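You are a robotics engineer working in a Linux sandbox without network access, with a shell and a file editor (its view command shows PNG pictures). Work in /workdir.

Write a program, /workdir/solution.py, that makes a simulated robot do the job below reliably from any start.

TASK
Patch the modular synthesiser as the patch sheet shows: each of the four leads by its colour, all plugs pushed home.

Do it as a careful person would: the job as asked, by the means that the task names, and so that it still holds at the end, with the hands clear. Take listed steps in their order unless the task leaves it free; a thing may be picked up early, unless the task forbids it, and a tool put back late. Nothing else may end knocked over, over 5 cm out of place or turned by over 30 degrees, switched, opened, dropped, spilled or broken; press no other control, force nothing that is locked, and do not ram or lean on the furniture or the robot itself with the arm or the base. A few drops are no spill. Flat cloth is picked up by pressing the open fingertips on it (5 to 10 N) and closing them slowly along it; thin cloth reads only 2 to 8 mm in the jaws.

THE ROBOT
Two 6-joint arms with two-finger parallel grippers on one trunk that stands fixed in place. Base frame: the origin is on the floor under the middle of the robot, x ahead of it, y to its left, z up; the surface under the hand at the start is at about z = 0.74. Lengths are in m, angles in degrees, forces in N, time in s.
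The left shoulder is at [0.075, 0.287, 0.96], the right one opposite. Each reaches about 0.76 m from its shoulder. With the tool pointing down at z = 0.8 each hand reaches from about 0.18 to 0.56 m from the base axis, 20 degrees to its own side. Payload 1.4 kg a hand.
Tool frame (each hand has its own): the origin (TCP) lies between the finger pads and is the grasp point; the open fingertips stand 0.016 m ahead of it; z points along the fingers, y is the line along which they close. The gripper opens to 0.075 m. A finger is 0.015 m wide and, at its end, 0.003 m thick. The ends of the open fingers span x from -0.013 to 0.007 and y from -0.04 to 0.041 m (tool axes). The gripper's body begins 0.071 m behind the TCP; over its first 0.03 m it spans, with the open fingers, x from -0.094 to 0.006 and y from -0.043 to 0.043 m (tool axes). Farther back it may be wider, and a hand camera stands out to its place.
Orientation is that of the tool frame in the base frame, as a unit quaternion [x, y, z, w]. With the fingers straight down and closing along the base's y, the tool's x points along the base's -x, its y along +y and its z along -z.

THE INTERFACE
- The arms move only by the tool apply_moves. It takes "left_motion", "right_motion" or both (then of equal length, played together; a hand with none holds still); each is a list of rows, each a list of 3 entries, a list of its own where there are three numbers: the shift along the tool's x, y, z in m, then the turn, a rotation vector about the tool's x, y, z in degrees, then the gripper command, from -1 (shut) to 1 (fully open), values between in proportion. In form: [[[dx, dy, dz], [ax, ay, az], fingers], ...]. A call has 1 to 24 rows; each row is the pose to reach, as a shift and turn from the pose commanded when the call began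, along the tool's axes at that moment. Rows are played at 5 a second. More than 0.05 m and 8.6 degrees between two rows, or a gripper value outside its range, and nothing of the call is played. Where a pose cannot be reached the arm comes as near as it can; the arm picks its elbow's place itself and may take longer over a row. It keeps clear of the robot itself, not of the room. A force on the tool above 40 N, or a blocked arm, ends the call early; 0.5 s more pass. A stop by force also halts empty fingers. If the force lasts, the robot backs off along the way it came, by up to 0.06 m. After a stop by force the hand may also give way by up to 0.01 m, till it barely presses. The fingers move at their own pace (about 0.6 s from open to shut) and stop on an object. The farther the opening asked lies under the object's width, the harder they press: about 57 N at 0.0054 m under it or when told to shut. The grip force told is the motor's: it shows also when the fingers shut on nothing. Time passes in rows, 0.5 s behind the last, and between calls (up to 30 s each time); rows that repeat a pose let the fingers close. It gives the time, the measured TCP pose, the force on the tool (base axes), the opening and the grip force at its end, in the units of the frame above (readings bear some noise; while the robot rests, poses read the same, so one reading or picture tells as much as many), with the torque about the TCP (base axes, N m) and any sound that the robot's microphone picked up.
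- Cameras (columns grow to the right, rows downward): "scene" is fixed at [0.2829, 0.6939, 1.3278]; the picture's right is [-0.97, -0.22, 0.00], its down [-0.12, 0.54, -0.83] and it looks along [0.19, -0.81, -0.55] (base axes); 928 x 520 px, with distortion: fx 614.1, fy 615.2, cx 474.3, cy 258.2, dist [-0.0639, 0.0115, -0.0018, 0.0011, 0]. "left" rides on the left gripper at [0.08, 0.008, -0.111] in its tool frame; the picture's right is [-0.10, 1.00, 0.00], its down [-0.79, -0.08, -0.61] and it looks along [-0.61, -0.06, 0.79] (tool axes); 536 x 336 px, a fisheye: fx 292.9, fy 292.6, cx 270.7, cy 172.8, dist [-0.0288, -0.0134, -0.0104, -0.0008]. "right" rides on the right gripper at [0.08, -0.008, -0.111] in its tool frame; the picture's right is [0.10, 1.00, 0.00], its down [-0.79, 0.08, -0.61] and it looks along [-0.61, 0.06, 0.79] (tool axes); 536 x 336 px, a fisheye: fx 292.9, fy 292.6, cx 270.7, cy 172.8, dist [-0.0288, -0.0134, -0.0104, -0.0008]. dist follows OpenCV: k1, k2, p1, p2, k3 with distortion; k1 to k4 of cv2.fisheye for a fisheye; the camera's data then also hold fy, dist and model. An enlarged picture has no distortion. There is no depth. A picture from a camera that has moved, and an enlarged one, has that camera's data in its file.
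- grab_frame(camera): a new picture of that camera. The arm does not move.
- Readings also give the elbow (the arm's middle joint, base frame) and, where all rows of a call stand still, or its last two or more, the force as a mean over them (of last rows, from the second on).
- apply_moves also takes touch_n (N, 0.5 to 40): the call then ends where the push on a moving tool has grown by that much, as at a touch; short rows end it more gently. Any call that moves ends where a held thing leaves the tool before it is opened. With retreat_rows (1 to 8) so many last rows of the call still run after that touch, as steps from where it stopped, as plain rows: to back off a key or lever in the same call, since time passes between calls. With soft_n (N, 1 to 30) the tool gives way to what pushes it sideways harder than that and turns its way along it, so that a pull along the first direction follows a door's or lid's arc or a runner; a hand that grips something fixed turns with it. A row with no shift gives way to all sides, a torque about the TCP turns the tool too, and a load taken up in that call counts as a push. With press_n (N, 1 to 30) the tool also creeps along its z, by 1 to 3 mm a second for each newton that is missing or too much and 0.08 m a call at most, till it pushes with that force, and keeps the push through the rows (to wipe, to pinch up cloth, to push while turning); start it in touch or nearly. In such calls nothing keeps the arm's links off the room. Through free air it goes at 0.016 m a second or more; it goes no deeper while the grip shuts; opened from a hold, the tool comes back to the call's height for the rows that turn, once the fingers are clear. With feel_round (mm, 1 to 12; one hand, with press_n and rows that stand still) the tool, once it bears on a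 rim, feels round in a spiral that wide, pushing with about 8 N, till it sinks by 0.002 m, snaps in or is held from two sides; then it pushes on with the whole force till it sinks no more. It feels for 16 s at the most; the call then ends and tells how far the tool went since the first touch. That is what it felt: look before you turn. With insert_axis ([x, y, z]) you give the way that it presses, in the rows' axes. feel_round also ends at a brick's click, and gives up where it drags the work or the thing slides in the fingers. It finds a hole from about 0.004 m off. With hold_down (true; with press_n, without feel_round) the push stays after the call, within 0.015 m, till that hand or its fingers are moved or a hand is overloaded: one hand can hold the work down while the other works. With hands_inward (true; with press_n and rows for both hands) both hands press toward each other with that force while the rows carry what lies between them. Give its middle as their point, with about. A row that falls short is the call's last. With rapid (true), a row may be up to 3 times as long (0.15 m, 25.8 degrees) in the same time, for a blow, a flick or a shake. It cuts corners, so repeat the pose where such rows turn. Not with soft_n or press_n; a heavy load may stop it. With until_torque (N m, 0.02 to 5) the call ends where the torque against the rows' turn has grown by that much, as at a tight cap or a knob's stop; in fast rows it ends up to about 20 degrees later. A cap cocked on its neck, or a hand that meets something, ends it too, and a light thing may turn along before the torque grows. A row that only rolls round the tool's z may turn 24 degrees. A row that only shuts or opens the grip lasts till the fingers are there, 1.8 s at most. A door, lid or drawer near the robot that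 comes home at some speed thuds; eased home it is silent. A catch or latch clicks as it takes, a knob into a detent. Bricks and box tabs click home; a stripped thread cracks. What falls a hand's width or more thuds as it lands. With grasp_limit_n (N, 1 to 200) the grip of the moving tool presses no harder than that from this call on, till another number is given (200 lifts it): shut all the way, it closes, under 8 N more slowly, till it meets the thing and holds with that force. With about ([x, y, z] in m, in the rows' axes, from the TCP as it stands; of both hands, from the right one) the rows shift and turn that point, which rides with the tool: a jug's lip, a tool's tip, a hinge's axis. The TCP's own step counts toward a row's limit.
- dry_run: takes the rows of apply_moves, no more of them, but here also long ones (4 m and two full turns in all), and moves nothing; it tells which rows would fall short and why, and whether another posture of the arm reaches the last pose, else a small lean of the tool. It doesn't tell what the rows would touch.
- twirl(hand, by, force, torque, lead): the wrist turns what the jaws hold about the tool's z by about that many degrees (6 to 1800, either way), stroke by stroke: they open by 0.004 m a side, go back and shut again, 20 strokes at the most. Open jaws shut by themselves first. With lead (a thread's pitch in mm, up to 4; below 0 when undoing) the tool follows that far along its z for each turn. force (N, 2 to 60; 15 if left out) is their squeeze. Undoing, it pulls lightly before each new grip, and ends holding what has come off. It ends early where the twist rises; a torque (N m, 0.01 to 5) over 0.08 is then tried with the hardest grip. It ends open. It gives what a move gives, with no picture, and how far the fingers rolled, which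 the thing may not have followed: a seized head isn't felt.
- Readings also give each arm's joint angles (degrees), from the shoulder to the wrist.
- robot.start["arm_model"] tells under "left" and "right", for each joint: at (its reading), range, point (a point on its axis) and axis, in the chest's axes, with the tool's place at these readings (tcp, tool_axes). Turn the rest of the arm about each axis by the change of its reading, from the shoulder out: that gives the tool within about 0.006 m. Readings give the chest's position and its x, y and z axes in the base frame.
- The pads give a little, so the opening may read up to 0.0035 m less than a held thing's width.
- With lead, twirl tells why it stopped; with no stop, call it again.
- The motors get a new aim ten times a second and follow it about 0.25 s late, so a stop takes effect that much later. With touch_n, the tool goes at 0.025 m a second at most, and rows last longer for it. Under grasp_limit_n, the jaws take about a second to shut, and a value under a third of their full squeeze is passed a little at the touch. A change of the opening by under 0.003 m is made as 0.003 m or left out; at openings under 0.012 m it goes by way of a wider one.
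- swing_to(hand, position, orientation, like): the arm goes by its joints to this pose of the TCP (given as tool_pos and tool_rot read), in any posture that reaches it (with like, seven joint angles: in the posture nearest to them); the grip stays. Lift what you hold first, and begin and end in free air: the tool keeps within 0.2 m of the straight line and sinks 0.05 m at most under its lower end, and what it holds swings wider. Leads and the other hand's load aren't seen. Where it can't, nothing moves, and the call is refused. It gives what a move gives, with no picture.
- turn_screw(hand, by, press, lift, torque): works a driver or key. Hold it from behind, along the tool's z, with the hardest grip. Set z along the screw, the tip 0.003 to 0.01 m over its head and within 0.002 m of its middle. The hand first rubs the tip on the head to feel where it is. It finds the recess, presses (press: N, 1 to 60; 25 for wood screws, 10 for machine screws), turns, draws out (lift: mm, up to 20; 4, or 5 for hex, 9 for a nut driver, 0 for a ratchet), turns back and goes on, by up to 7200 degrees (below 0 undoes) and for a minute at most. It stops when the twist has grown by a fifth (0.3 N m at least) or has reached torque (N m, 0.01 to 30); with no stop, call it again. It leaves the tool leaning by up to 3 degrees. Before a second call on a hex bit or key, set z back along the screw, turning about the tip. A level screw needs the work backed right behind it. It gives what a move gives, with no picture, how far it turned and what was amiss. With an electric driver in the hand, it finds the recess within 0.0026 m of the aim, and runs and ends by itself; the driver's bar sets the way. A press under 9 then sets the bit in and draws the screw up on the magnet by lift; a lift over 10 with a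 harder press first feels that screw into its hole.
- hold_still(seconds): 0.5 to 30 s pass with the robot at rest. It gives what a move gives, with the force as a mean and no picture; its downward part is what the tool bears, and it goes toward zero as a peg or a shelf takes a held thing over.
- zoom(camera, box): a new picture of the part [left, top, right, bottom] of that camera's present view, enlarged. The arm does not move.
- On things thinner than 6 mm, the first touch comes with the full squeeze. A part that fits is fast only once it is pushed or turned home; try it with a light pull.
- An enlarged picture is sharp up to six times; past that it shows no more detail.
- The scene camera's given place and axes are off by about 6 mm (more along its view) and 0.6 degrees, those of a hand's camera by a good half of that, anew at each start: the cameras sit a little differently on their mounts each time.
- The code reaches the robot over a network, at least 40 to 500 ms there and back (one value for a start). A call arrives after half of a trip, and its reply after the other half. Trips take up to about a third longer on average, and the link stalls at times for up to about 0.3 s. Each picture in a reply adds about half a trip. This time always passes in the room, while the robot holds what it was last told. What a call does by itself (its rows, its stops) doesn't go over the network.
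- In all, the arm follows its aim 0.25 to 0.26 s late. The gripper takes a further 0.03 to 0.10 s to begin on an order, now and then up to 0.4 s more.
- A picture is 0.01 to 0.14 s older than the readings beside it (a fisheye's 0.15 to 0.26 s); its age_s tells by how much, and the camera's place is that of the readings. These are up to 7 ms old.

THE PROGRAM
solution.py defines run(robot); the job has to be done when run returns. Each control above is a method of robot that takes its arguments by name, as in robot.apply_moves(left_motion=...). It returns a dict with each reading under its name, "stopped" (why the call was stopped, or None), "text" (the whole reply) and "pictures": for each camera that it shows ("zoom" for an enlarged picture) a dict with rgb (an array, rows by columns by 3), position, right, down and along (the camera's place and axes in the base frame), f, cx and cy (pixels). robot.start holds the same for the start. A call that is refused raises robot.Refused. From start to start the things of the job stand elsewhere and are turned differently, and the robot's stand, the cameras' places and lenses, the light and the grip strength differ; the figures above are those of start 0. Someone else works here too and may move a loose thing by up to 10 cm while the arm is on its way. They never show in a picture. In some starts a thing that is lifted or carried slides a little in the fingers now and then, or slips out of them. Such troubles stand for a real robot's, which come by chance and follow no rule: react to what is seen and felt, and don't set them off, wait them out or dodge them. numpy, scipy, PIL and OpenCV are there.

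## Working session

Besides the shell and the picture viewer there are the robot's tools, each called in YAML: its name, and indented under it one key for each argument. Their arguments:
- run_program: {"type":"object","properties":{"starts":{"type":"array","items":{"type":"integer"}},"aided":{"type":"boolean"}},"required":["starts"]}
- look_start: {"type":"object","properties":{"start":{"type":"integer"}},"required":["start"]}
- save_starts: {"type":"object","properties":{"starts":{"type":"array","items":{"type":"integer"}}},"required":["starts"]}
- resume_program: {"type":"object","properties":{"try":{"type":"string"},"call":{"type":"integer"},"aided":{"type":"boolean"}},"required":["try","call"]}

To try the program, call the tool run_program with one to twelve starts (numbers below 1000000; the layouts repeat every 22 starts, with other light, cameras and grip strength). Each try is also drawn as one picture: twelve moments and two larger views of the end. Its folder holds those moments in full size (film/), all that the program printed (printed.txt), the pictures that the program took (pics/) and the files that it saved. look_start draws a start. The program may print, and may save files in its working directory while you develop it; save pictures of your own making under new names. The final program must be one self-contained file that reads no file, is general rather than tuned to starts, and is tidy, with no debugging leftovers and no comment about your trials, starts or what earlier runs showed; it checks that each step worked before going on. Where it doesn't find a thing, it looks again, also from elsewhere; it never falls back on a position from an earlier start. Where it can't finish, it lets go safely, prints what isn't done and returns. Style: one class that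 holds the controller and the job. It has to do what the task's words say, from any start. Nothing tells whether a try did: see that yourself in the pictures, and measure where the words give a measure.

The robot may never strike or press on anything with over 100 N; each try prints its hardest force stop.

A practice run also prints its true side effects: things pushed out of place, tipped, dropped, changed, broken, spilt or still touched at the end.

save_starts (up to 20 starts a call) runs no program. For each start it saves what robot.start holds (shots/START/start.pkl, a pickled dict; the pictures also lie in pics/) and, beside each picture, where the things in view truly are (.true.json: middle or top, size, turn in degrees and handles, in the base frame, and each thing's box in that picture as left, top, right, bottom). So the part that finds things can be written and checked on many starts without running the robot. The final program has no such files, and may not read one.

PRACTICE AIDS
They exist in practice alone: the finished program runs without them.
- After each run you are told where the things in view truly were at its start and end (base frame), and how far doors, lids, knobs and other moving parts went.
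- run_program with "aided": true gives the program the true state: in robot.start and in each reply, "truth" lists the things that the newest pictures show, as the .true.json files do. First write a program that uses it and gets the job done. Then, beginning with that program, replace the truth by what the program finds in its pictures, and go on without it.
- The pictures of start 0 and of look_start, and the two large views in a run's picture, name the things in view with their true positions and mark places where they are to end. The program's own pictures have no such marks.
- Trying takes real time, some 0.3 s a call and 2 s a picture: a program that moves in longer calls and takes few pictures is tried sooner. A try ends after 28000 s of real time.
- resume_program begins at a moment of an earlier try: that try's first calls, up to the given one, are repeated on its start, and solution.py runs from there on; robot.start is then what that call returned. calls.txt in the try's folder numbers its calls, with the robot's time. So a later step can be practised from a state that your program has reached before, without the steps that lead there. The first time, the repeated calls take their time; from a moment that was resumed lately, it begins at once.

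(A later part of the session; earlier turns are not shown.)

```bash
cd /workdir && cat src/e_job.py | head -520
```

```text
# ---------------------------------------------------------------- the job

class Patcher:
    """Patches the synthesiser. Each hand takes one end of a lead off the table, and they plug in by turns.

    Poses are true poses in the base frame; only commands and readings are in the arms' own, slightly wrong terms.
    A step that fails raises RuntimeError.
    """

    def __init__(self, robot):
        self.robot = robot
        self.reading = start = robot.start
        chest = frame(start["chest position"], Rotation.from_matrix(np.transpose(start["chest axes"])).as_matrix())
        self.arms = {hand: arm_chain(start["arm_model"][hand], chest) for hand in SIDES}
        self.command = {hand: self.read_pose(hand) for hand in SIDES}
        self.opening = {hand: FULL_WIDTH for hand in SIDES}
        self.joint_error = {hand: np.zeros(6) for hand in SIDES}
        self.told_mount = {hand: inv(camera_pose(start["pictures"][hand])) @ self.read_pose(hand) for hand in SIDES}
        self.mount = dict(self.told_mount)
        self.lens = {hand: [start["pictures"][hand][name] for name in ("f", "cx", "cy")] for hand in SIDES}
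        self.trail = {}
        self.held = {}
        self.panel = None
        self.patch = {}
        self.seated = {}
        self.proud = set()
        self.colour = None
        self.snapped = False

    # ------------------------------------------------------------ moving

    def read_pose(self, hand):
        return frame(self.reading[hand + "_tool_pos"], Rotation.from_quat(self.reading[hand + "_tool_rot"]).as_matrix())

    def angles(self, hand):
        return np.radians(self.reading[hand + "_joint angles"])[self.arms[hand].used]

    def correction(self, hand):
        return joint_change(self.arms[hand], self.angles(hand), self.joint_error[hand])

    def pose(self, hand):
        return self.correction(hand) @ self.read_pose(hand)

    def as_command(self, hand, pose, force=(0, 0, 0)):
        """The command that brings the tool to a pose and has its fingertips press with a force there."""
        angles = solve(self.arms[hand], pose)
        slopes = forward(self.arms[hand], angles)[1]
        torques = slopes.T @ np.r_[force, np.cross(FINGERTIP * pose[:3, 2], force)]
        return joint_change(self.arms[hand], angles, torques / STIFFNESS - self.joint_error[hand]) @ pose

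    def reaches(self, hand, pose):
        """Whether the hand can take this pose, clear of the synthesiser, its plugs and the robot's bench."""
        arm = self.arms[hand]
        angles = solve(arm, pose)
        if norm(forward(arm, angles)[0] - pose) > 1e-3 or not within_limits(arm, angles - self.joint_error[hand]):
            return False
        points = hand_points(arm, angles)
        on_bench = (points[:, 0] < BENCH_EDGE + 0.01) & (points[:, 2] < BENCH_TOP + 0.01)
        x, y, z = placed(inv(self.panel), points).T
        on_synth = (np.abs(y) < 0.174) & (np.abs(x) < 0.079) & (z < np.where(x < 0, 0.009, 0.024))
        on_plugs = [(np.hypot(x - jack[0], y - jack[1]) < 0.028) & (z < 0.055) for jack in self.seated.values()]
        return not (on_bench.any() or on_synth.any() or np.any(on_plugs))

    def rows(self, hand, commands):
        grip = 2 * self.opening[hand] / FULL_WIDTH - 1
        return [[step[:3, 3].tolist(), np.degrees(turn_vector(step[:3, :3])).tolist(), grip]
                for step in inv(self.command[hand]) @ np.array(commands)]

    def allows(self, paths):
        """Whether the hands can take these poses together, clear of each other and of the robot's body."""
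        outlines = [[hand_points(arm, solve(arm, pose)) for pose in paths.get(hand, [self.pose(hand)])] for hand, arm in self.arms.items()]
        if min(map(gap_between, *np.broadcast_arrays(*outlines))) < 0.005:
            return False
        motions = {hand + "_motion": self.rows(hand, [eased(self.arms[hand], self.as_command(hand, pose)) for pose in path])
                   for hand, path in paths.items()}
        return "fall short" not in self.robot.dry_run(**motions)["text"]

    def play(self, commands, rests=1, pace=0.035, **options):
        """Send the hands through their lists of commands, in step, and see that no plug was lost on the way."""
        ways = in_rows(self.command, commands, pace)
        ways = {hand: [eased(self.arms[hand], row) for row in way + way[-1:] * rests] for hand, way in ways.items()}
        ways = in_rows(self.command, ways, 0.04)
        while any(ways.values()):
            motions = {hand + "_motion": self.rows(hand, way[:24]) for hand, way in ways.items()}
            self.reading = self.robot.apply_moves(**motions, **options)
            self.snapped |= "snap" in self.reading["text"]
            cut_short = self.reading["stopped"] or "out of reach" in self.reading["text"]
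            for hand, way in ways.items():
                self.command[hand] = self.read_pose(hand) if cut_short else way[:24][-1]
                del way[:len(way) if cut_short else 24]
        for hand in list(self.held):
            if self.reading[hand + "_width"] < 0.006:
                del self.held[hand]
                raise RuntimeError(f"the plug slipped out of the {hand} hand")

    def send(self, paths, pace=0.035):
        """Lead the hands through their lists of poses, as far as they get."""
        self.play({hand: [self.as_command(hand, pose) for pose in path] for hand, path in paths.items()}, pace=pace)

    def move(self, paths, pace=0.035):
        """Lead the hands through their lists of poses, and see that they arrive."""
        for limit in (0.008, 0.02):
            self.send(paths, pace)
            paths = {hand: path[-1:] for hand, path in paths.items() if norm(self.pose(hand)[:3, 3] - path[-1][:3, 3]) > limit}
            if not paths:
                return
            self.command.update({hand: self.read_pose(hand) for hand in paths})
        raise RuntimeError(f"the {min(paths)} hand did not get where it was sent")

    def adjust(self, hand, goal):
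        """Make a short move from where the hand has got to in free air, which also takes out what it trails."""
        self.trail[hand] = inv(self.read_pose(hand)) @ self.command[hand]
        self.bear(hand, [goal], 0)

    def bear(self, hand, goals, force, **options):
        """Go on from an adjusting move through these poses, bearing down with a force."""
        self.play({hand: [self.as_command(hand, goal, [0, 0, -force]) @ self.trail[hand] for goal in goals]}, pace=0.008, **options)

    def touch_down(self, hand, pose):
        """Lower the fingertips to a pose on the table, and on till the table bears them."""
        self.adjust(hand, raised(pose, -0.004))
        for depth in (0.004, 0.008):
            if self.pose(hand)[2, 3] > pose[2, 3] - depth + 0.002:
                return
            self.bear(hand, [raised(pose, -depth - 0.004)], 0)

    def grip(self, hand, opening):
        self.opening[hand] = opening
        self.play({hand: [self.command[hand]]}, rests=1 if opening else 3)
        return self.reading[hand + "_width"]

    def station(self, hand, x, y, z, yaw, pitch):
        """A pose given for the left hand, or its mirror image for the right."""
        return tool_pose([x, SIDES[hand] * y, z], SIDES[hand] * yaw, pitch)

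    def park(self, hand, *away_from):
        """Take a free hand up and out to its side, clear of where the other one is and is to work."""
        if hand not in self.held:
            self.opening[hand] = FULL_WIDTH
            inner = max(SIDES[hand] * y for y in (self.pose(OTHER[hand])[1, 3], *away_from))
            self.move({hand: [self.station(hand, 0.31, np.clip(inner + 0.27, 0.24, 0.5), 0.97, 0, -3)]})

    def free_hands(self):
        return [hand for hand in SIDES if hand not in self.held]

    # ------------------------------------------------------------ looking

    def look(self, hand, box):
        picture = self.robot.zoom(camera=hand, box=box)["pictures"]["zoom"]
        view = SimpleNamespace(rgb=picture["rgb"].astype(np.float32), f=picture["f"], centre=np.array([picture["cx"], picture["cy"]]),
                               pose=self.pose(hand) @ inv(self.mount[hand]), tool=self.mount[hand],
                               read=camera_pose(picture) @ self.told_mount[hand])
        view.clear = hand_mask(view, self.reading[hand + "_width"])
        return view

    def track_panel(self, view):
        """The panel's pose in a view's camera frame, sought about where it was; None if it isn't there."""
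        guess = inv(view.pose) @ levelled(self.panel)
        fits = []
        for shift in grid([0], [0, -0.005, 0.005], [0, -0.004, 0.004, -0.008, 0.008]):
            fits.append(fit_panel(view, guess @ frame(shift), True, (12, 8, 5, 3, 2)))
            if fits[-1][1] >= 5:
                break
        pose, rings, _ = max(fits, key=lambda fit: fit[2])
        if rings >= 3:
            return pose
        return match_panel(view, scattered(guess, [0.004, 0.02, 0.03], 1500, np.random.default_rng(0)), True)

    def find_panel(self):
        """Search the table for the synthesiser with the free hands. Gives the views that show it, each with its pose."""
        guesses = np.array([flat_frame([x, y, PANEL_Z], heading) for x, y, heading in
                            grid(np.arange(0.4, 0.68, 0.012), np.arange(-0.3, 0.31, 0.012), np.arange(-24, 25, 8))])
        for station in ((0.39, 0.12, 1.0, -10, 25), (0.4, 0.18, 0.98, -5, 35), (0.34, 0.1, 1.03, -20, 20)):
            self.move({hand: [self.station(hand, *station)] for hand in self.free_hands()})
            views = [self.look(hand, WIDE_BOX) for hand in self.free_hands()]
            poses = [match_panel(view, inv(view.pose) @ guesses, True) for view in views]
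            sightings = [(view, pose) for view, pose in zip(views, poses) if pose is not None]
            for view, pose in sightings:
                self.panel = levelled(view.pose @ pose)
                return sightings
        raise RuntimeError("the synthesiser is not to be seen")

    def calibrate_cameras(self):
        """Find where each hand's camera sits, from the fingertips that it sees."""
        wanting = list(SIDES)
        for station in ((0.3, 0.16, 0.97, 0, -10), (0.3, 0.1, 0.92, 0, -10), (0.33, 0.2, 0.92, 10, -15), (0.38, 0.2, 1.03, 0, 60)):
            self.move({hand: [self.station(hand, *station)] for hand in SIDES})
            for hand in list(wanting):
                mount = fit_fingers(self.look(hand, FINGER_BOX), self.reading[hand + "_width"])
                if mount is not None:
                    self.mount[hand] = mount
                    wanting.remove(hand)
            if not wanting:
                return
        raise RuntimeError("a camera does not show its fingertips")

    def calibrate_arms(self):
        """Find how far each joint stands from its reading, by looking at the panel from several postures."""
        for _ in range(3):
            self.find_panel()
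            sightings = []
            for station in ((-0.2, 0.1, 0.17, -10, 8), (-0.1, 0.09, 0.12, -15, 25), (-0.075, 0.085, 0.07, -20, 52), (-0.15, 0.1, 0.17, -5, 42)):
                self.move({hand: [self.panel @ self.station(hand, *station)] for hand in SIDES})
                for hand in SIDES:
                    view = self.look(hand, WIDE_BOX)
                    pose = self.track_panel(view)
                    if pose is not None:
                        sightings.append((hand, self.angles(hand), view.read, pose))
            if all(sum(sighting[0] == hand for sighting in sightings) >= 3 for hand in SIDES) and self.explain(sightings):
                return
        raise RuntimeError("the views of the panel do not agree")

    def explain(self, sightings):
        """Take the joint errors, camera tilts and panel pose that explain the sightings, if any do."""
        spread = np.r_[np.tile([0.035] * 6 + [0.008] * 3, 2), 0.03, 0.03, 0.1]

        def unpack(values):
            *arms, (x, y, heading) = np.split(values * spread, [9, 18])
            tips = {hand: placed(mount, [0, 0, FINGERTIP]) for hand, mount in self.mount.items()}
            return ({hand: arm[:6] for hand, arm in zip(SIDES, arms)},
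                    {hand: nudged(self.mount[hand], np.r_[0, 0, 0, arm[6:]], tips[hand]) for hand, arm in zip(SIDES, arms)},
                    nudged(self.panel, [x, y, 0, 0, 0, heading], self.panel[:3, 3]))

        def misses(values):
            errors, mounts, panel = unpack(values)
            seen = [joint_change(self.arms[hand], angles, errors[hand]) @ read @ inv(mounts[hand]) @ pose
                    for hand, angles, read, pose in sightings]
            return np.r_[np.ravel([offset(pose, panel, panel[:3, 3]) / np.repeat([0.0007, 0.004], 3) for pose in seen]), values]

        fit = least_squares(misses, np.zeros(len(spread)), loss="soft_l1", f_scale=2)
        if np.abs(fit.fun).mean() > 2:
            return False
        self.joint_error, self.mount, self.panel = unpack(fit.x)
        return True

    def read_patch(self):
        """Read off the sheet which two jacks each lead joins."""
        tilt = frame(0, turn([0, -np.radians(60), 0]))
        guesses = np.array([flat_frame(self.panel[:3, 3] + [x, y, z], heading) @ tilt for x, y, z, heading in
                            grid([0.07, 0.11, 0.15, 0.19], np.arange(-0.2, 0.21, 0.012), np.arange(0.06, 0.21, 0.012), [-15, 0, 15])])
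        for station in ((-0.14, 0.09, 0.23, -10, 58), (-0.15, 0.14, 0.2, -15, 66), (-0.17, 0.09, 0.25, 0, 52)):
            self.move({hand: [self.panel @ self.station(hand, *station)] for hand in SIDES})
            for hand in SIDES:
                view = self.look(hand, WIDE_BOX)
                drawing = match_panel(view, inv(view.pose) @ guesses, False, 2.0)
                patch = drawing is not None and read_sheet(view, drawing)
                if patch:
                    self.patch = {colour: dict(zip(SIDES, sorted((JACKS[name] for name in names), key=lambda jack: -jack[1])))
                                  for colour, names in patch.items()}
                    return
        raise RuntimeError("the patch sheet could not be read")

    def survey(self):
        """Look over the table with the free hands for a lead's loose plugs. Gives them and the views."""
        views, plugs = [], []
        taken = [placed(self.panel, jack + [0, 0, BARREL_LENGTH / 2]) for (lead, _), jack in self.seated.items() if lead == self.colour]
        for station in ((0.33, 0.12, 1.0, 0, -2), (0.38, 0.2, 0.97, 0, 8), (0.33, 0.3, 0.98, 0, -2), (0.38, 0.09, 0.96, -10, 12),
                            (0.43, 0.28, 0.97, 0, 25), (0.29, 0.1, 0.93, 0, -12)):
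            self.send({hand: [self.station(hand, *station)] for hand in SIDES})
            for hand in SIDES:
                views.append(self.look(hand, WIDE_BOX))
                eye = views[-1].pose[:3, 3]
                for plug in lying_plugs(views[-1], self.colour, 0.74):
                    ray = middle_of(plug) - eye
                    plug = shifted(plug, ray * (TABLE_Z - ground_of(plug)) / ray[2])
                    if all(norm(middle_of(plug) - middle_of(other)) > 0.016 for other in plugs) \
                            and all(norm(unit(middle_of(plug) - eye) - unit(place - eye)) > 0.05 for place in taken):
                        plugs.append(plug)
            if len(plugs + taken) >= 2:
                break
        if not plugs:
            raise RuntimeError(f"a {self.colour} plug is not to be seen on the table")
        return plugs, views

    def plug_near(self, hand, plug, box, otherwise=None):
        """A fresh look at a plug that lies under the hand."""
        plugs = [other for other in lying_plugs(self.look(hand, box), self.colour, 0.62) if norm(middle_of(other) - middle_of(plug)) < 0.035]
        return min(plugs, key=lambda other: norm(middle_of(other) - middle_of(plug)), default=otherwise)

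    def inspect(self, hand):
        """Measure how far along its length the plug sits between the fingers. False if it doesn't show."""
        view = self.look(hand, PLUG_BOX)
        pose, share = fit_plug(view, tint_of(view.rgb, self.colour), view.tool @ self.held[hand], [0.004, 0.0006, 0.0003, 1e-4, 0.006, 0.03])
        if share > 0.3:
            self.held[hand] = inv(view.tool) @ pose
        return share > 0.3

    # ------------------------------------------------------------ taking a lead off the table

    def first_grasp(self, hand, grasps):
        """The first of these grasps that the hand can go down on; None if there is none."""
        for grasp in grasps:
            if self.reaches(hand, grasp) and self.reaches(hand, raised(grasp, 0.03)) \
                    and self.allows({hand: [raised(grasp, 0.07), raised(grasp, 0.035), shifted(grasp, [0, -SIDES[hand] * 0.003, 0])]}):
                return grasp
        return None

    def plugging_grasp(self, hand, plug):
        """The tilted grasp from which a lying plug can be stood in a jack."""
        if abs(heading_of(plug)) > 65:
            return None
        return self.first_grasp(hand, [pinch_pose(plug, heading_of(plug), PICK_PITCH, GRIP_PLACE)])

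    def carrying_grasp(self, hand, plug):
        """An upright grasp of a lying plug. Where room is short, the fingers may swing the plug round as they shut."""
        return self.first_grasp(hand, (pinch_pose(plug, heading_of(plug) + flip + SIDES[hand] * twist, pitch, BARREL_LENGTH / 2)
                                       for flip, twist, pitch in grid([0, 180], [0, 15, 30], [0, -12, 12, -24, 24, 36])))

    def pick(self, hand, plug, grasp_of):
        """Go down on a lying plug and grip it. False, with the hand raised, if it isn't there or doesn't come right."""
        self.opening[hand] = 0.06
        grasp = grasp_of(hand, plug)
        if grasp is None:
            return False
        self.move({hand: [shifted(grasp, [0, SIDES[hand] * 0.02, 0.11]), raised(grasp, 0.04)]})
        plug = self.plug_near(hand, plug, PANEL_BOX)
        grasp = None if plug is None else grasp_of(hand, plug)
        if grasp is not None:
            self.opening[hand] = 0.034
            self.adjust(hand, raised(grasp, 0.016))
            plug = self.plug_near(hand, plug, PLUG_BOX, plug)
            grasp = grasp_of(hand, plug)
        if grasp is None:
            self.move({hand: [raised(self.pose(hand), 0.04)]})
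            return False
        self.opening[hand] = PICK_WIDTH + 0.025 * abs(plug[:3, 0] @ grasp[:3, 1])
        self.adjust(hand, raised(grasp, 0.012))
        return self.shut_on_table(hand, plug, grasp, exactly=grasp_of == self.plugging_grasp)

    def shut_on(self, hand, plug, exactly=True):
        """Grip the plug that is between the fingers. False, with the fingers open again, if it doesn't come right."""
        if 0.008 < self.grip(hand, 0) < 0.0115:
            self.held[hand] = centred(inv(self.pose(hand)) @ plug)
            seen = self.inspect(hand)
            if not exactly or seen and sits_right(self.held[hand]):
                return True
            del self.held[hand]
        self.grip(hand, PICK_WIDTH)
        return False

    def shut_on_table(self, hand, plug, grasp, exactly=True):
        """Go down on a lying plug and grip it. False, with the hand raised, if it doesn't come right."""
        self.touch_down(hand, grasp)
        if self.shut_on(hand, raised(plug, fingertip_height(self.pose(hand)) - ground_of(plug)), exactly):
            return True
        self.leave_plug(hand)
        return False

    def leave_plug(self, hand):
        self.grip(hand, PICK_WIDTH)
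        self.move({hand: [raised(self.pose(hand), 0.05)]})

    def home_spot(self, hand):
        """Where a hand best takes up the loose end of a lead whose other end is plugged in."""
        x, y, _ = placed(self.panel, self.seated[self.colour, OTHER[hand]])
        return x - 0.21, SIDES[hand] * y + 0.05

    def free_spots(self, hand, clutter):
        """The best places to lay a plug for this hand's tilted grasp."""
        changes = grid(np.arange(-0.03, 0.135, 0.01), np.arange(-0.08, 0.125, 0.02), [-15, 0, 15])
        spots = [flat_frame([x, SIDES[hand] * y, TABLE_Z + BARREL_RADIUS], SIDES[hand] * heading)
                 for x, y, heading in changes + [*self.home_spot(hand), 15]]
        costs = [0.5 * clutter_about(clutter, spot) for spot in spots] + ((changes / [0.04, 0.07, 20]) ** 2).sum(1)
        fit = (spots[index] for index in np.argsort(costs)
               if all(self.reaches(hand, raised(pinch_pose(spots[index], heading_of(spots[index]), PICK_PITCH, along), height))
                      for along, height in ((0, 0), (0.018, 0), (0.018, 0.03))))
        return list(islice(fit, 12))

    def resting_pose(self, hand, taker, clutter):
        """The tool pose that lays the held plug on a spot for the taker, turned as near to its heading as the wrist allows."""
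        here = self.pose(hand)
        plug = here @ self.held[hand]
        yaw, pitch, _ = tool_angles(here)
        pitch += np.degrees(np.arcsin(plug[2, 0])) * np.sign(self.held[hand][0, 0])
        spots = self.free_spots(taker, clutter)
        for short, ahead, spot, lean in product((0, 35, 70, 105, 140), (0, 0.03), spots, (0, 8, 16, 24)):
            swing = heading_of(spot) - SIDES[taker] * short - heading_of(plug)
            tool = tool_pose(0, (yaw + swing + 180) % 360 - 180, max(pitch - lean, PICK_PITCH))
            tool = shifted(tool, middle_of(spot) + [ahead, 0, 0] - middle_of(tool @ self.held[hand]))
            tool = raised(tool, TABLE_Z - min(ground_of(tool @ self.held[hand]), fingertip_height(tool)))
            if self.reaches(hand, tool) and self.reaches(hand, raised(tool, 0.04)):
                return tool
        raise RuntimeError("there is no room to lay a plug")

    def set_down(self, hand, tool):
        """Carry the held plug till it rests on the table at a pose of the tool, and give its place. The other end goes along."""
        here = self.pose(hand)
        path = [raised(here, 0.035), raised(tool, 0.035), raised(tool, 0.012)]
        if here[0, 3] > tool[0, 3] + 0.07:
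            path.insert(1, tool_pose([tool[0, 3] + 0.04, here[1, 3], tool[2, 3] + 0.035], tool_angles(here)[0], tool_angles(tool)[1]))
        self.park(OTHER[hand], here[1, 3], tool[1, 3])
        self.move({hand: path}, 0.025)
        self.touch_down(hand, tool)
        tool = self.pose(hand)
        plug = tool @ self.held.pop(hand)
        return flat_frame([*plug[:2, 3], min(ground_of(plug), fingertip_height(tool)) + BARREL_RADIUS], heading_of(plug))

    def regrip(self, hand, plug):
        """Tilt the hand about a plug that it has set down. The fingers stay close, as the cable would swing it round."""
        grasp = self.plugging_grasp(hand, plug)
        if grasp is None:
            self.leave_plug(hand)
            return False
        self.grip(hand, CAGE_WIDTH)
        self.move({hand: [raised(grasp, 0.002)]})
        return self.shut_on_table(hand, plug, grasp)

    def pick_up(self, attempt, snag):
        """Take hold of either plug of a lead, if it can be the one that lies freer. Gives the hand that holds it."""
        for retry in range(attempt, attempt + 4):
            plugs, views = self.survey()
            clutter = clutter_map(views, self.colour)
            plugs.sort(key=lambda plug: snag * placed(inv(self.panel), plug[:3, 3])[1] if snag else clutter[map_cells(plug_area(plug))].mean())
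            plug = plugs[retry % len(plugs)]
            for hand in sorted(SIDES, key=lambda hand: -SIDES[hand] * plug[1, 3]):
                self.park(OTHER[hand], plug[1, 3])
                if self.carrying_grasp(hand, plug) is not None:
                    if self.pick(hand, plug, self.carrying_grasp):
                        return hand
                    break
        raise RuntimeError(f"no hand got hold of a {self.colour} plug")

    def pull_out(self, hand, snag):
        """Lift a lead that runs in under the synthesiser at this place. If it is looped round a foot, the case rocks and lets it go."""
        def lifted(height, y):
            return self.panel @ tool_pose([-0.087, y, height], -SIDES[hand] * 10, max(25, 10 + 140 * height))

        def comes_up(*goals):
            self.send({hand: [lifted(*goal) for goal in goals]}, 0.007)
            return self.pose(hand)[2, 3] > lifted(*goals[-1])[2, 3] - 0.014

        foot = np.clip(snag, -0.1, 0.1)
        self.park(OTHER[hand], lifted(0, foot)[1, 3], lifted(0, -0.5 * foot)[1, 3])
        comes_up((0.03, foot), (0.15, foot), (0.33, 0.1 * foot))
        if not any(comes_up((0.35, part * foot)) for part in (0, 0, -0.5, 1, -0.5, 0)):
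            comes_up((0.2, foot))
            self.move({hand: [shifted(lifted(0, foot), [-0.06, 0, 0])]}, 0.015)
            raise RuntimeError("the lead does not come out from under the synthesiser")

    def retake(self, hand):
        """Get the loose end of a lead whose other end is plugged in. It cannot be hung up, so it is turned to suit on the table."""
        at_once = True
        for _ in range(6):
            (plug, *_), views = self.survey()
            clutter = clutter_map(views, self.colour)
            carrier = OTHER[hand] if SIDES[hand] * plug[1, 3] < -0.1 else hand
            self.park(OTHER[carrier], plug[1, 3])
            if at_once and carrier == hand and self.plugging_grasp(hand, plug) is not None:
                if self.pick(hand, plug, self.plugging_grasp):
                    return
                at_once = False
            elif self.pick(carrier, plug, self.carrying_grasp):
                at_once = True
                forwards = self.held[carrier][0, 0] < 0
                plug = self.set_down(carrier, self.resting_pose(carrier, hand, clutter))
                if carrier != hand or not forwards:
                    self.leave_plug(carrier)
                elif self.regrip(hand, plug):
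                    return
        raise RuntimeError(f"the {hand} hand got no hold of a {self.colour} plug")

    # ------------------------------------------------------------ catching a hanging plug

    def hanging_poses(self, hand):
        """Poses in which a hand that holds one plug has the other one hanging at the catching place, the best first."""
        poses = []
        for spin in (-110, -75, -40, 0, 40, 75, 110):
            tools = (self.station(hand, 0, 0, 0, -35, pitch) @ flat_frame(0, SIDES[hand] * spin) for pitch in range(20, 55, 3))
            tools = (shifted(tool, CATCHING_PLACE - middle_of(far_end(tool @ self.held[hand]))) for tool in tools)
            poses += islice((tool for tool in tools if self.reaches(hand, tool)), 1)
        return sorted(poses, key=lambda pose: (pose @ self.held[hand])[:2, 0] @ [-0.25, SIDES[hand]])

    def sight_hanging(self, hand, plug, box, reach):
        view = self.look(hand, box)
        return view, hanging_plug(view, self.colour, plug, reach)

    def locate_hanging(self, hand):
        """Look at the hanging plug from several sides. Gives three sightings that agree, else none."""
        sightings, plug = [], far_end(self.pose(OTHER[hand]) @ self.held[OTHER[hand]])
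        for yaw, higher in ((-85, 0), (-58, 0), (-32, 0), (-45, 0.06), (-70, 0.06), (-95, 0.03), (-58, -0.03)):
            place = middle_of(plug) + [0, 0, 0.05 + higher * (not sightings)]
            station = backed(shifted(self.station(hand, 0, 0, 0, yaw, 56), place), 0.11)
            if self.reaches(hand, station) and self.allows({hand: [station]}):
                self.send({hand: [station]})
                view, seen = self.sight_hanging(hand, plug, WIDE_BOX, 0.12)
                if seen is not None:
                    sightings = sightings[-2:] + [(view, seen)]
                    plug, disagreement = triangulated(sightings)
                    if len(sightings) == 3 and disagreement < 0.004:
                        return sightings
        return []

    def way_in(self, hand, sightings):
        """The heading and lean with which the hand gets to the hanging plug and does not push its cable; None if there is none."""
        plug = triangulated(sightings)[0]
        cable = cable_over([view for view, _ in sightings], self.colour, plug)
        ways = grid(SIDES[hand] * np.arange(-110, 11, 10), [GRIP_LEAN, GRIP_LEAN - 6])
        gaps = np.array([clearance(catching_pose(plug, *way), cable) for way in ways])
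        costs = np.abs(ways - [-45 * SIDES[hand], GRIP_LEAN]) @ [0.0001, 0.001] - gaps
        for index in np.argsort(costs):
            path = [backed(catching_pose(plug, *ways[index]), distance) for distance in (0.05, 0)]
            if gaps[index] > 0.003 and all(self.reaches(hand, pose) for pose in path) and self.allows({hand: path}):
                _p("way", ways[index], "gap", gaps[index], len(cable), cable[:, 2].max(initial=0) - plug[2, 3])
                return ways[index]
        return None

    def close_in(self, hand, sightings, way):
        """Bring the fingers round the hanging plug, looking again as they come, and grip it. False if that fails."""
        plug = triangulated(sightings)[0]
        self.opening[hand] = 0.05
        self.move({hand: [backed(catching_pose(plug, *way), distance) for distance in (0.09, 0.04)]}, 0.025)
        for distance, opening in ((0.018, 0.04), (0, 0.03)):
            self.opening[hand] = opening
            self.adjust(hand, backed(catching_pose(plug, *way), distance))
            view, seen = self.sight_hanging(hand, plug, PLUG_BOX, 0.025)
            if seen is not None:
                plug = triangulated(sightings + 4 * [(view, seen)])[0]
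        self.opening[hand] = 0.018
```

```bash
cd /workdir && cat src/e_job.py | tail -n +521
```

```text
        self.adjust(hand, catching_pose(plug, *way))
        return self.shut_on(hand, plug)

    def withdraw(self, hand):
        """Open the fingers and take them back from a hanging lead, and out to the hand's own side."""
        self.opening[hand] = 0.05
        back = backed(self.pose(hand), 0.06)
        self.send({hand: [back, self.station(hand, 0.34, max(SIDES[hand] * back[1, 3] + 0.04, 0.16), 0.9, -60, 50)]}, 0.025)

    def catch(self, hand):
        """Take the plug that hangs from the other hand. If it hangs awkwardly, that hand turns the lead."""
        poses = self.hanging_poses(OTHER[hand])
        for pose in poses[:1] + poses[:5]:
            self.opening[hand] = FULL_WIDTH
            self.move({OTHER[hand]: [pose]}, 0.02)
            sightings = self.locate_hanging(hand)
            way = self.way_in(hand, sightings) if sightings else None
            if way is not None and self.close_in(hand, sightings, way):
                return
            self.withdraw(hand)
        raise RuntimeError(f"the {hand} hand did not catch the hanging plug")

    def side_by_side(self, middle, z):
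        """Bring the hands to one height, first parting them if one stands over the other."""
        goals = {hand: tool_pose([0.38, middle + side * 0.075, z], -side * 25, 50) for hand, side in SIDES.items()}
        self.move({hand: [raised(goal, 0.55 * (self.pose(hand)[2, 3] - z)), goal] for hand, goal in goals.items()}, 0.025)

    def regrasp(self, hand):
        """Hang the lead from the other hand, let go of this hand's plug and catch it afresh."""
        self.side_by_side(0, 0.97)
        high = self.hanging_poses(OTHER[hand])[0]
        self.move({OTHER[hand]: [high], hand: [shifted(self.station(hand, 0.01, 0.14, -0.12, -40, 50), high[:3, 3])]}, 0.025)
        del self.held[hand]
        self.grip(hand, 0.03)
        self.withdraw(hand)
        self.catch(hand)

    def take_lead(self, attempt):
        """Get each loose end of a lead into a hand, held for plugging."""
        entries = entries_of(self.find_panel(), self.colour)
        for hand in SIDES:
            if (self.colour, OTHER[hand]) in self.seated:
                self.retake(hand)
                self.move({hand: [raised(self.pose(hand), 0.09)]}, 0.025)
                return
        snag = entries[0] if entries and (attempt or len(entries) != 2 or abs(entries[1]) > 0.122) else None
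        hand = self.pick_up(attempt, snag)
        start, high = self.pose(hand), self.hanging_poses(hand)[0]
        self.move({hand: [raised(start, 0.04)]})
        if snag:
            self.pull_out(hand, snag)
        else:
            self.park(OTHER[hand], start[1, 3], high[1, 3])
            self.move({hand: [raised(start, 0.12), tool_pose([high[0, 3], start[1, 3], 1.03], *tool_angles(high))]}, 0.018)
        self.catch(OTHER[hand])
        self.regrasp(hand)

    # ------------------------------------------------------------ plugging in

    def upright(self, hand, place, height):
        """The tool pose that stands the held plug over a place on the panel, with its tip at this height."""
        way = placed(self.panel, place) - self.arms[hand].points[0]
        yaw = np.degrees(np.arctan2(way[1], way[0])) - heading_of(self.panel)
        yaw = -SIDES[hand] * np.clip(-SIDES[hand] * yaw, 0, 25)
        plug = self.panel @ flat_frame(place + [0, 0, height + PIN_LENGTH], yaw) @ frame(0, turn([0, -np.pi / 2, 0]))
        return plug @ inv(self.held[hand])

    def tip(self, hand):
        """Where the held plug's tip is in the panel's frame."""
        return placed(inv(self.panel) @ self.pose(hand) @ self.held[hand], [-PIN_LENGTH, 0, 0])

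    def sight_panel(self, hand, box):
        """Take the panel's pose from a fresh view of this hand. Gives the view; None if it doesn't show the panel."""
        view = self.look(hand, box)
        pose = self.track_panel(view)
        if pose is None:
            return None
        self.panel = view.pose @ pose
        return view

    def follow_panel(self, hand):
        """Sight the panel from close over it, where the view is too flat for more than a small correction."""
        view = self.look(hand, PANEL_BOX)
        pose, _, count = fit_panel(view, inv(view.pose) @ self.panel, True, (8, 5, 3, 2), (0.002, 0.008))
        if count >= 40:
            self.panel = view.pose @ pose

    def gauge(self):
        """Hold the hands side by side, so that each one's camera measures how the other's plug sits. A bad hold is taken afresh."""
        middle = placed(self.panel, np.mean(list(self.patch[self.colour].values()), 0))[1]
        for attempt in range(6):
            self.side_by_side(middle, 0.88 + 0.02 * (attempt % 2))
            bad = [hand for hand in self.held if not self.measure_lean(hand)]
            if not bad:
                return
            if attempt % 2:
                if len(self.held) < 2:
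                    break
                self.regrasp(bad[0])
        raise RuntimeError(f"a {self.colour} plug does not sit right in the fingers")

    def measure_lean(self, hand):
        watcher = OTHER[hand]
        focus, *middle = self.lens[watcher]
        x, y, z = placed(self.mount[watcher] @ inv(self.pose(watcher)), middle_of(self.pose(hand) @ self.held[hand]))
        centre = middle + focus * np.arctan2(np.hypot(x, y), z) * unit(np.array([x, y]))
        view = self.look(watcher, np.rint(np.r_[centre - 45, centre + 45]).astype(int).tolist())
        held = fit_held_plug(view, self.colour, inv(view.pose) @ self.pose(hand), self.held[hand])
        if held is not None:
            self.held[hand] = held
        return held is not None and sits_right(held)

    def approach(self, hand, jack):
        """Bring a plug before its jack and sight the panel from there. The other hand keeps beside it, or out of the way."""
        other = OTHER[hand]
        self.park(other, placed(self.panel, jack)[1])
        beside = {other: [self.upright(other, np.array([-0.09, jack[1] + SIDES[other] * 0.14, 0]), 0.035)]} if other in self.held else {}
        for back, height in ((0.04, 0.03), (0.07, 0.06), (0.04, 0.04), (0.1, 0.09), (0.04, 0.05)):
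            self.move({hand: [self.upright(hand, jack - [back, 0, 0], height)], **beside}, 0.025)
            if (self.sight_panel(hand, PANEL_BOX) or self.sight_panel(hand, WIDE_BOX)) and back < 0.05:
                return
        raise RuntimeError("the panel is not where it was")

    def aim(self, hand, jack):
        """Bring the held plug's tip just short of a jack and just over the panel. Gives the way that the hand faces there."""
        self.move({hand: [self.upright(hand, jack, 0.014)]}, 0.015)
        self.inspect(hand)
        self.follow_panel(hand)
        ahead = unit((inv(self.panel) @ self.pose(hand))[:3, 2] * [1, 1, 0])
        for _ in range(5):
            self.adjust(hand, self.upright(hand, jack - 0.004 * ahead, 0.003))
            self.follow_panel(hand)
            miss = self.tip(hand) - jack
            if abs(np.cross(miss, ahead)[2]) < 0.0008 and -0.006 < miss @ ahead < -0.002:
                break
        return ahead

    def find_hole(self, hand, jack, shift):
        """Get the tip into a jack's mouth. The camera tells depth poorly, so the tip lands short and slides ahead."""
        ahead = self.aim(hand, jack + shift)
        start = self.tip(hand) * [1, 1, 0]
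        for stretch in np.arange(0, 0.016, 0.001).reshape(-1, 4):
            self.bear(hand, [self.upright(hand, start + way * ahead, 0) for way in stretch], 2.5)
            self.follow_panel(hand)
            if self.tip(hand)[2] < -0.0012:
                return True
        return False

    def leaning(self, hand, mouth, depth, pitch, roll=0):
        """The tool pose that holds the plug so deep in a jack, leant about the jack's mouth by these angles."""
        pose = self.upright(hand, mouth, -depth)
        lean = np.radians(pitch) * pose[:3, 1] + np.radians(roll) * np.cross(pose[:3, 1], self.panel[:3, 2])
        return nudged(pose, np.r_[0, 0, 0, lean], placed(self.panel, mouth))

    def ease_in(self, hand):
        """Sink the pin from the jack's mouth to its catch. Gives the lean at which it went; None if it sticks."""
        for pitch, force in ((0, 4), (0, 7), (3, 7), (-3, 7), (6, 7), (-6, 7)):
            self.bear(hand, [self.leaning(hand, self.tip(hand) * [1, 1, 0], 0.006, pitch)] * 2, force)
            self.follow_panel(hand)
            if self.tip(hand)[2] < -0.0045:
                return pitch
        return None

    def draw_out(self, hand):
        """Pull a plug that has not snapped in out of its jack. False if it sits fast there after all."""
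        self.send({hand: [raised(self.pose(hand), 0.025)]}, 0.006)
        if self.tip(hand)[2] < 0:
            self.play({hand: [self.as_command(hand, raised(self.pose(hand), 0.01), [0, 0, 8])] * 3}, pace=0.01)
        self.play({hand: [self.read_pose(hand)]})
        return self.tip(hand)[2] > -0.002

    def seat(self, hand, jack):
        """Steer the held plug into a jack and push it home. If it wedges, draw it out, measure it again and begin anew."""
        self.snapped = False
        for back in (0, 0.003, 0, 0.006, 0, 0.003):
            self.approach(hand, jack)
            pitch = self.ease_in(hand) if self.find_hole(hand, jack, [-back, 0, 0]) else None
            if self.snapped or pitch is not None and self.push_home(hand, pitch) or not self.draw_out(hand):
                return
            self.move({hand: [self.upright(hand, self.tip(hand) * [1, 1, 0], 0.02), self.upright(hand, np.array([-0.08, jack[1], 0]), 0.03)]}, 0.025)
            self.gauge()
        raise RuntimeError("a plug does not go into its jack")

    def pressing(self, hand, pose, force):
        """The command that presses the plug down with a force, or with as much of it as the soft arm can give."""
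        arm = self.arms[hand]
        way = np.r_[0.2 * unit(pose[:2, 2]), -1]
        for part in np.arange(force, 0, -1.0):
            command = self.as_command(hand, pose, part * way)
            if norm(solve(arm, command) - self.angles(hand)) < GREATEST_TWIST and norm(command[:3, 3] - pose[:3, 3]) < GREATEST_LAG:
                return command
        return self.as_command(hand, pose)

    def push_home(self, hand, pitch):
        """Push the entered plug harder and harder till it snaps in, rocking it so that it cannot wedge. Then ease off."""
        mouth = self.tip(hand) * [1, 1, 0]
        stages = [(12, 0, 0), (16, 0, 0)]
        stages += [(force, lean, roll) for force, swing, roll in ((19, 4, 0), (22, 7, 0), (26, 7, 1.5), (29, 7, -1.5))
                   for lean in swing * np.array([0, 0.5, 1, 0.5, 0, -0.5, -1, -0.5])]
        for force, lean, roll in stages:
            pose = self.leaning(hand, mouth, 0.011, pitch + lean, roll)
            self.play({hand: [self.pressing(hand, pose, force)]}, pace=0.02)
            _p("   stage", force, lean, roll)
            if self.snapped or self.reading["stopped"]:
                break
        if self.snapped and not self.reading["stopped"]:
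            self.play({hand: [self.pressing(hand, self.leaning(hand, mouth, 0.014, pitch + lean + extra, roll), force + 2)
                              for extra in (0, 2, 2, 0, 0, -2, -2, 0)]})
        if not self.reading["stopped"]:
            self.play({hand: [self.pressing(hand, pose, part) for part in np.linspace(force, 0, 5)[1:]]})
        self.play({hand: [self.read_pose(hand)]})
        return self.snapped

    def let_go(self, hand):
        """Open the fingers a little and draw them back off a plug that stands in the panel."""
        del self.held[hand]
        self.grip(hand, 0.018)
        self.move({hand: [self.pose(hand) @ frame([0, 0, -0.05])]}, 0.015)
        self.opening[hand] = 0.05
        self.move({hand: [shifted(self.pose(hand), [-0.01, 0, 0.04])]})

    def gap_under(self, hand, jack):
        """How far the plug in a jack is seen to stand off the panel."""
        view = self.sight_panel(hand, PANEL_BOX) or self.sight_panel(hand, WIDE_BOX)
        if view is None:
            return 0
        guess = inv(view.pose) @ self.panel @ frame(jack, turn([0, -np.pi / 2, 0]))
        pose, share = fit_plug(view, tint_of(view.rgb, self.colour), guess, [0.005, 0.0005, 0.0003, 1e-4, 0.01, 0.03])
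        return (inv(self.panel) @ view.pose @ pose)[2, 3] if share > 0.5 else 0

    def release(self, hand, jack):
        """Let go of a plug that stands in its jack and look whether it is home. If it isn't, take it again and push."""
        held = self.held[hand]
        for pushes_left in (2, 1, 0):
            grasp = self.pose(hand)
            self.let_go(hand)
            if self.gap_under(hand, jack) < 0.0025:
                break
            if not pushes_left:
                self.proud.add((self.colour, hand))
                break
            self.opening[hand] = 0.02
            self.move({hand: [grasp @ frame([0, 0, -0.05]), grasp]}, 0.012)
            self.held[hand], self.snapped = held, False
            self.grip(hand, 0)
            self.push_home(hand, 0)
        self.move({hand: [shifted(self.pose(hand), [-0.04, SIDES[hand] * 0.04, 0.01])]})

    def plug_in(self):
        """Plug in the held ends of a lead, the one for the back row first."""
        jacks = self.patch[self.colour]
        self.gauge()
        for hand in sorted(self.held, key=lambda hand: -jacks[hand][0]):
            self.seat(hand, jacks[hand])
            self.seated[self.colour, hand] = jacks[hand]
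            self.release(hand, jacks[hand])
        self.panel = levelled(self.panel)

    def lay_down(self):
        """After a mishap: part the hands, put whatever they hold back on the table and raise them, as far as they get."""
        self.panel = levelled(self.panel)
        self.command = {hand: self.read_pose(hand) for hand in SIDES}
        poses = {hand: self.pose(hand) for hand in SIDES}
        for hand in self.free_hands():
            self.opening[hand] = np.clip(self.reading[hand + "_width"], PICK_WIDTH, FULL_WIDTH)
            clear = raised(poses[hand], max(0.9 - poses[hand][2, 3], 0))
            self.send({hand: [clear, shifted(clear, [0, SIDES[hand] * 0.1, 0]), self.station(hand, 0.31, 0.4, 0.97, 0, -3)]}, 0.025)
        paths = {hand: [raised(poses[hand], TABLE_Z + 0.006 - fingertip_height(poses[hand]))] for hand in self.held}
        if any(poses[hand][2, 3] > TABLE_Z + 0.06 for hand in self.held):
            middle = np.mean([poses[hand][1, 3] for hand in self.held])
            for hand in self.held:
                goal = self.station(hand, 0.34, SIDES[hand] * middle + 0.09, TABLE_Z + 0.035, -20, 10)
                paths[hand] = [raised(poses[hand], 0.02), raised(goal, 0.1), goal]
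        self.held.clear()
        self.send(paths, 0.02)
        self.opening.update({hand: PICK_WIDTH for hand in paths})
        self.play({hand: [self.read_pose(hand)] for hand in paths}, rests=2)
        self.send({hand: [raised(self.pose(hand), max(0.9 - self.pose(hand)[2, 3], 0))] for hand in paths}, 0.015)

    def loose_ends(self, colour):
        return [hand for hand in SIDES if (colour, hand) not in self.seated]

    def patch_lead(self, colour):
        """Plug in both ends of a lead. After a mishap, lay it down and begin again in another way."""
        self.colour = colour
        for attempt in range(6):
            if not self.loose_ends(colour):
                return
            try:
                self.take_lead(attempt)
                self.plug_in()
            except (RuntimeError, self.robot.Refused) as trouble:
                print(f"The {colour} lead has to be taken up again: {trouble}.")
                self.lay_down()

    def check_plugs(self):
        """Look over the panel, and count a plug as loose again if no view shows it in its jack."""
        sightings = self.find_panel()
        for (colour, hand), jack in list(self.seated.items()):
            barrel = jack + grid([0], [0], np.linspace(0.003, 0.023, 11))
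            if len(sightings) == 2 and all(tinted_share(view, placed(pose, barrel), colour) < 0.1 for view, pose in sightings):
                del self.seated[colour, hand]

    def report(self):
        for colour in COLOURS:
            if self.loose_ends(colour):
                print(f"Not done: the {colour} lead has {len(self.loose_ends(colour))} of its plugs still loose.")
        for colour, _ in self.proud:
            print(f"Not done: a {colour} plug does not look pushed home.")

    def run(self):
        """Do the job. Leads that use the front row go last, as their plugs would stand in the way of the back row."""
        try:
            self.calibrate_cameras()
            self.calibrate_arms()
            self.read_patch()
            for _ in range(2):
                for colour in sorted(COLOURS, key=lambda colour: -min(jack[0] for jack in self.patch[colour].values())):
                    self.patch_lead(colour)
                self.check_plugs()
                if not any(map(self.loose_ends, COLOURS)):
                    break
            for hand in SIDES:
                self.park(hand)
        except (RuntimeError, self.robot.Refused) as trouble:
            print(f"Stopping: {trouble}.")
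        self.report()


def run(robot):
    Patcher(robot).run()
```

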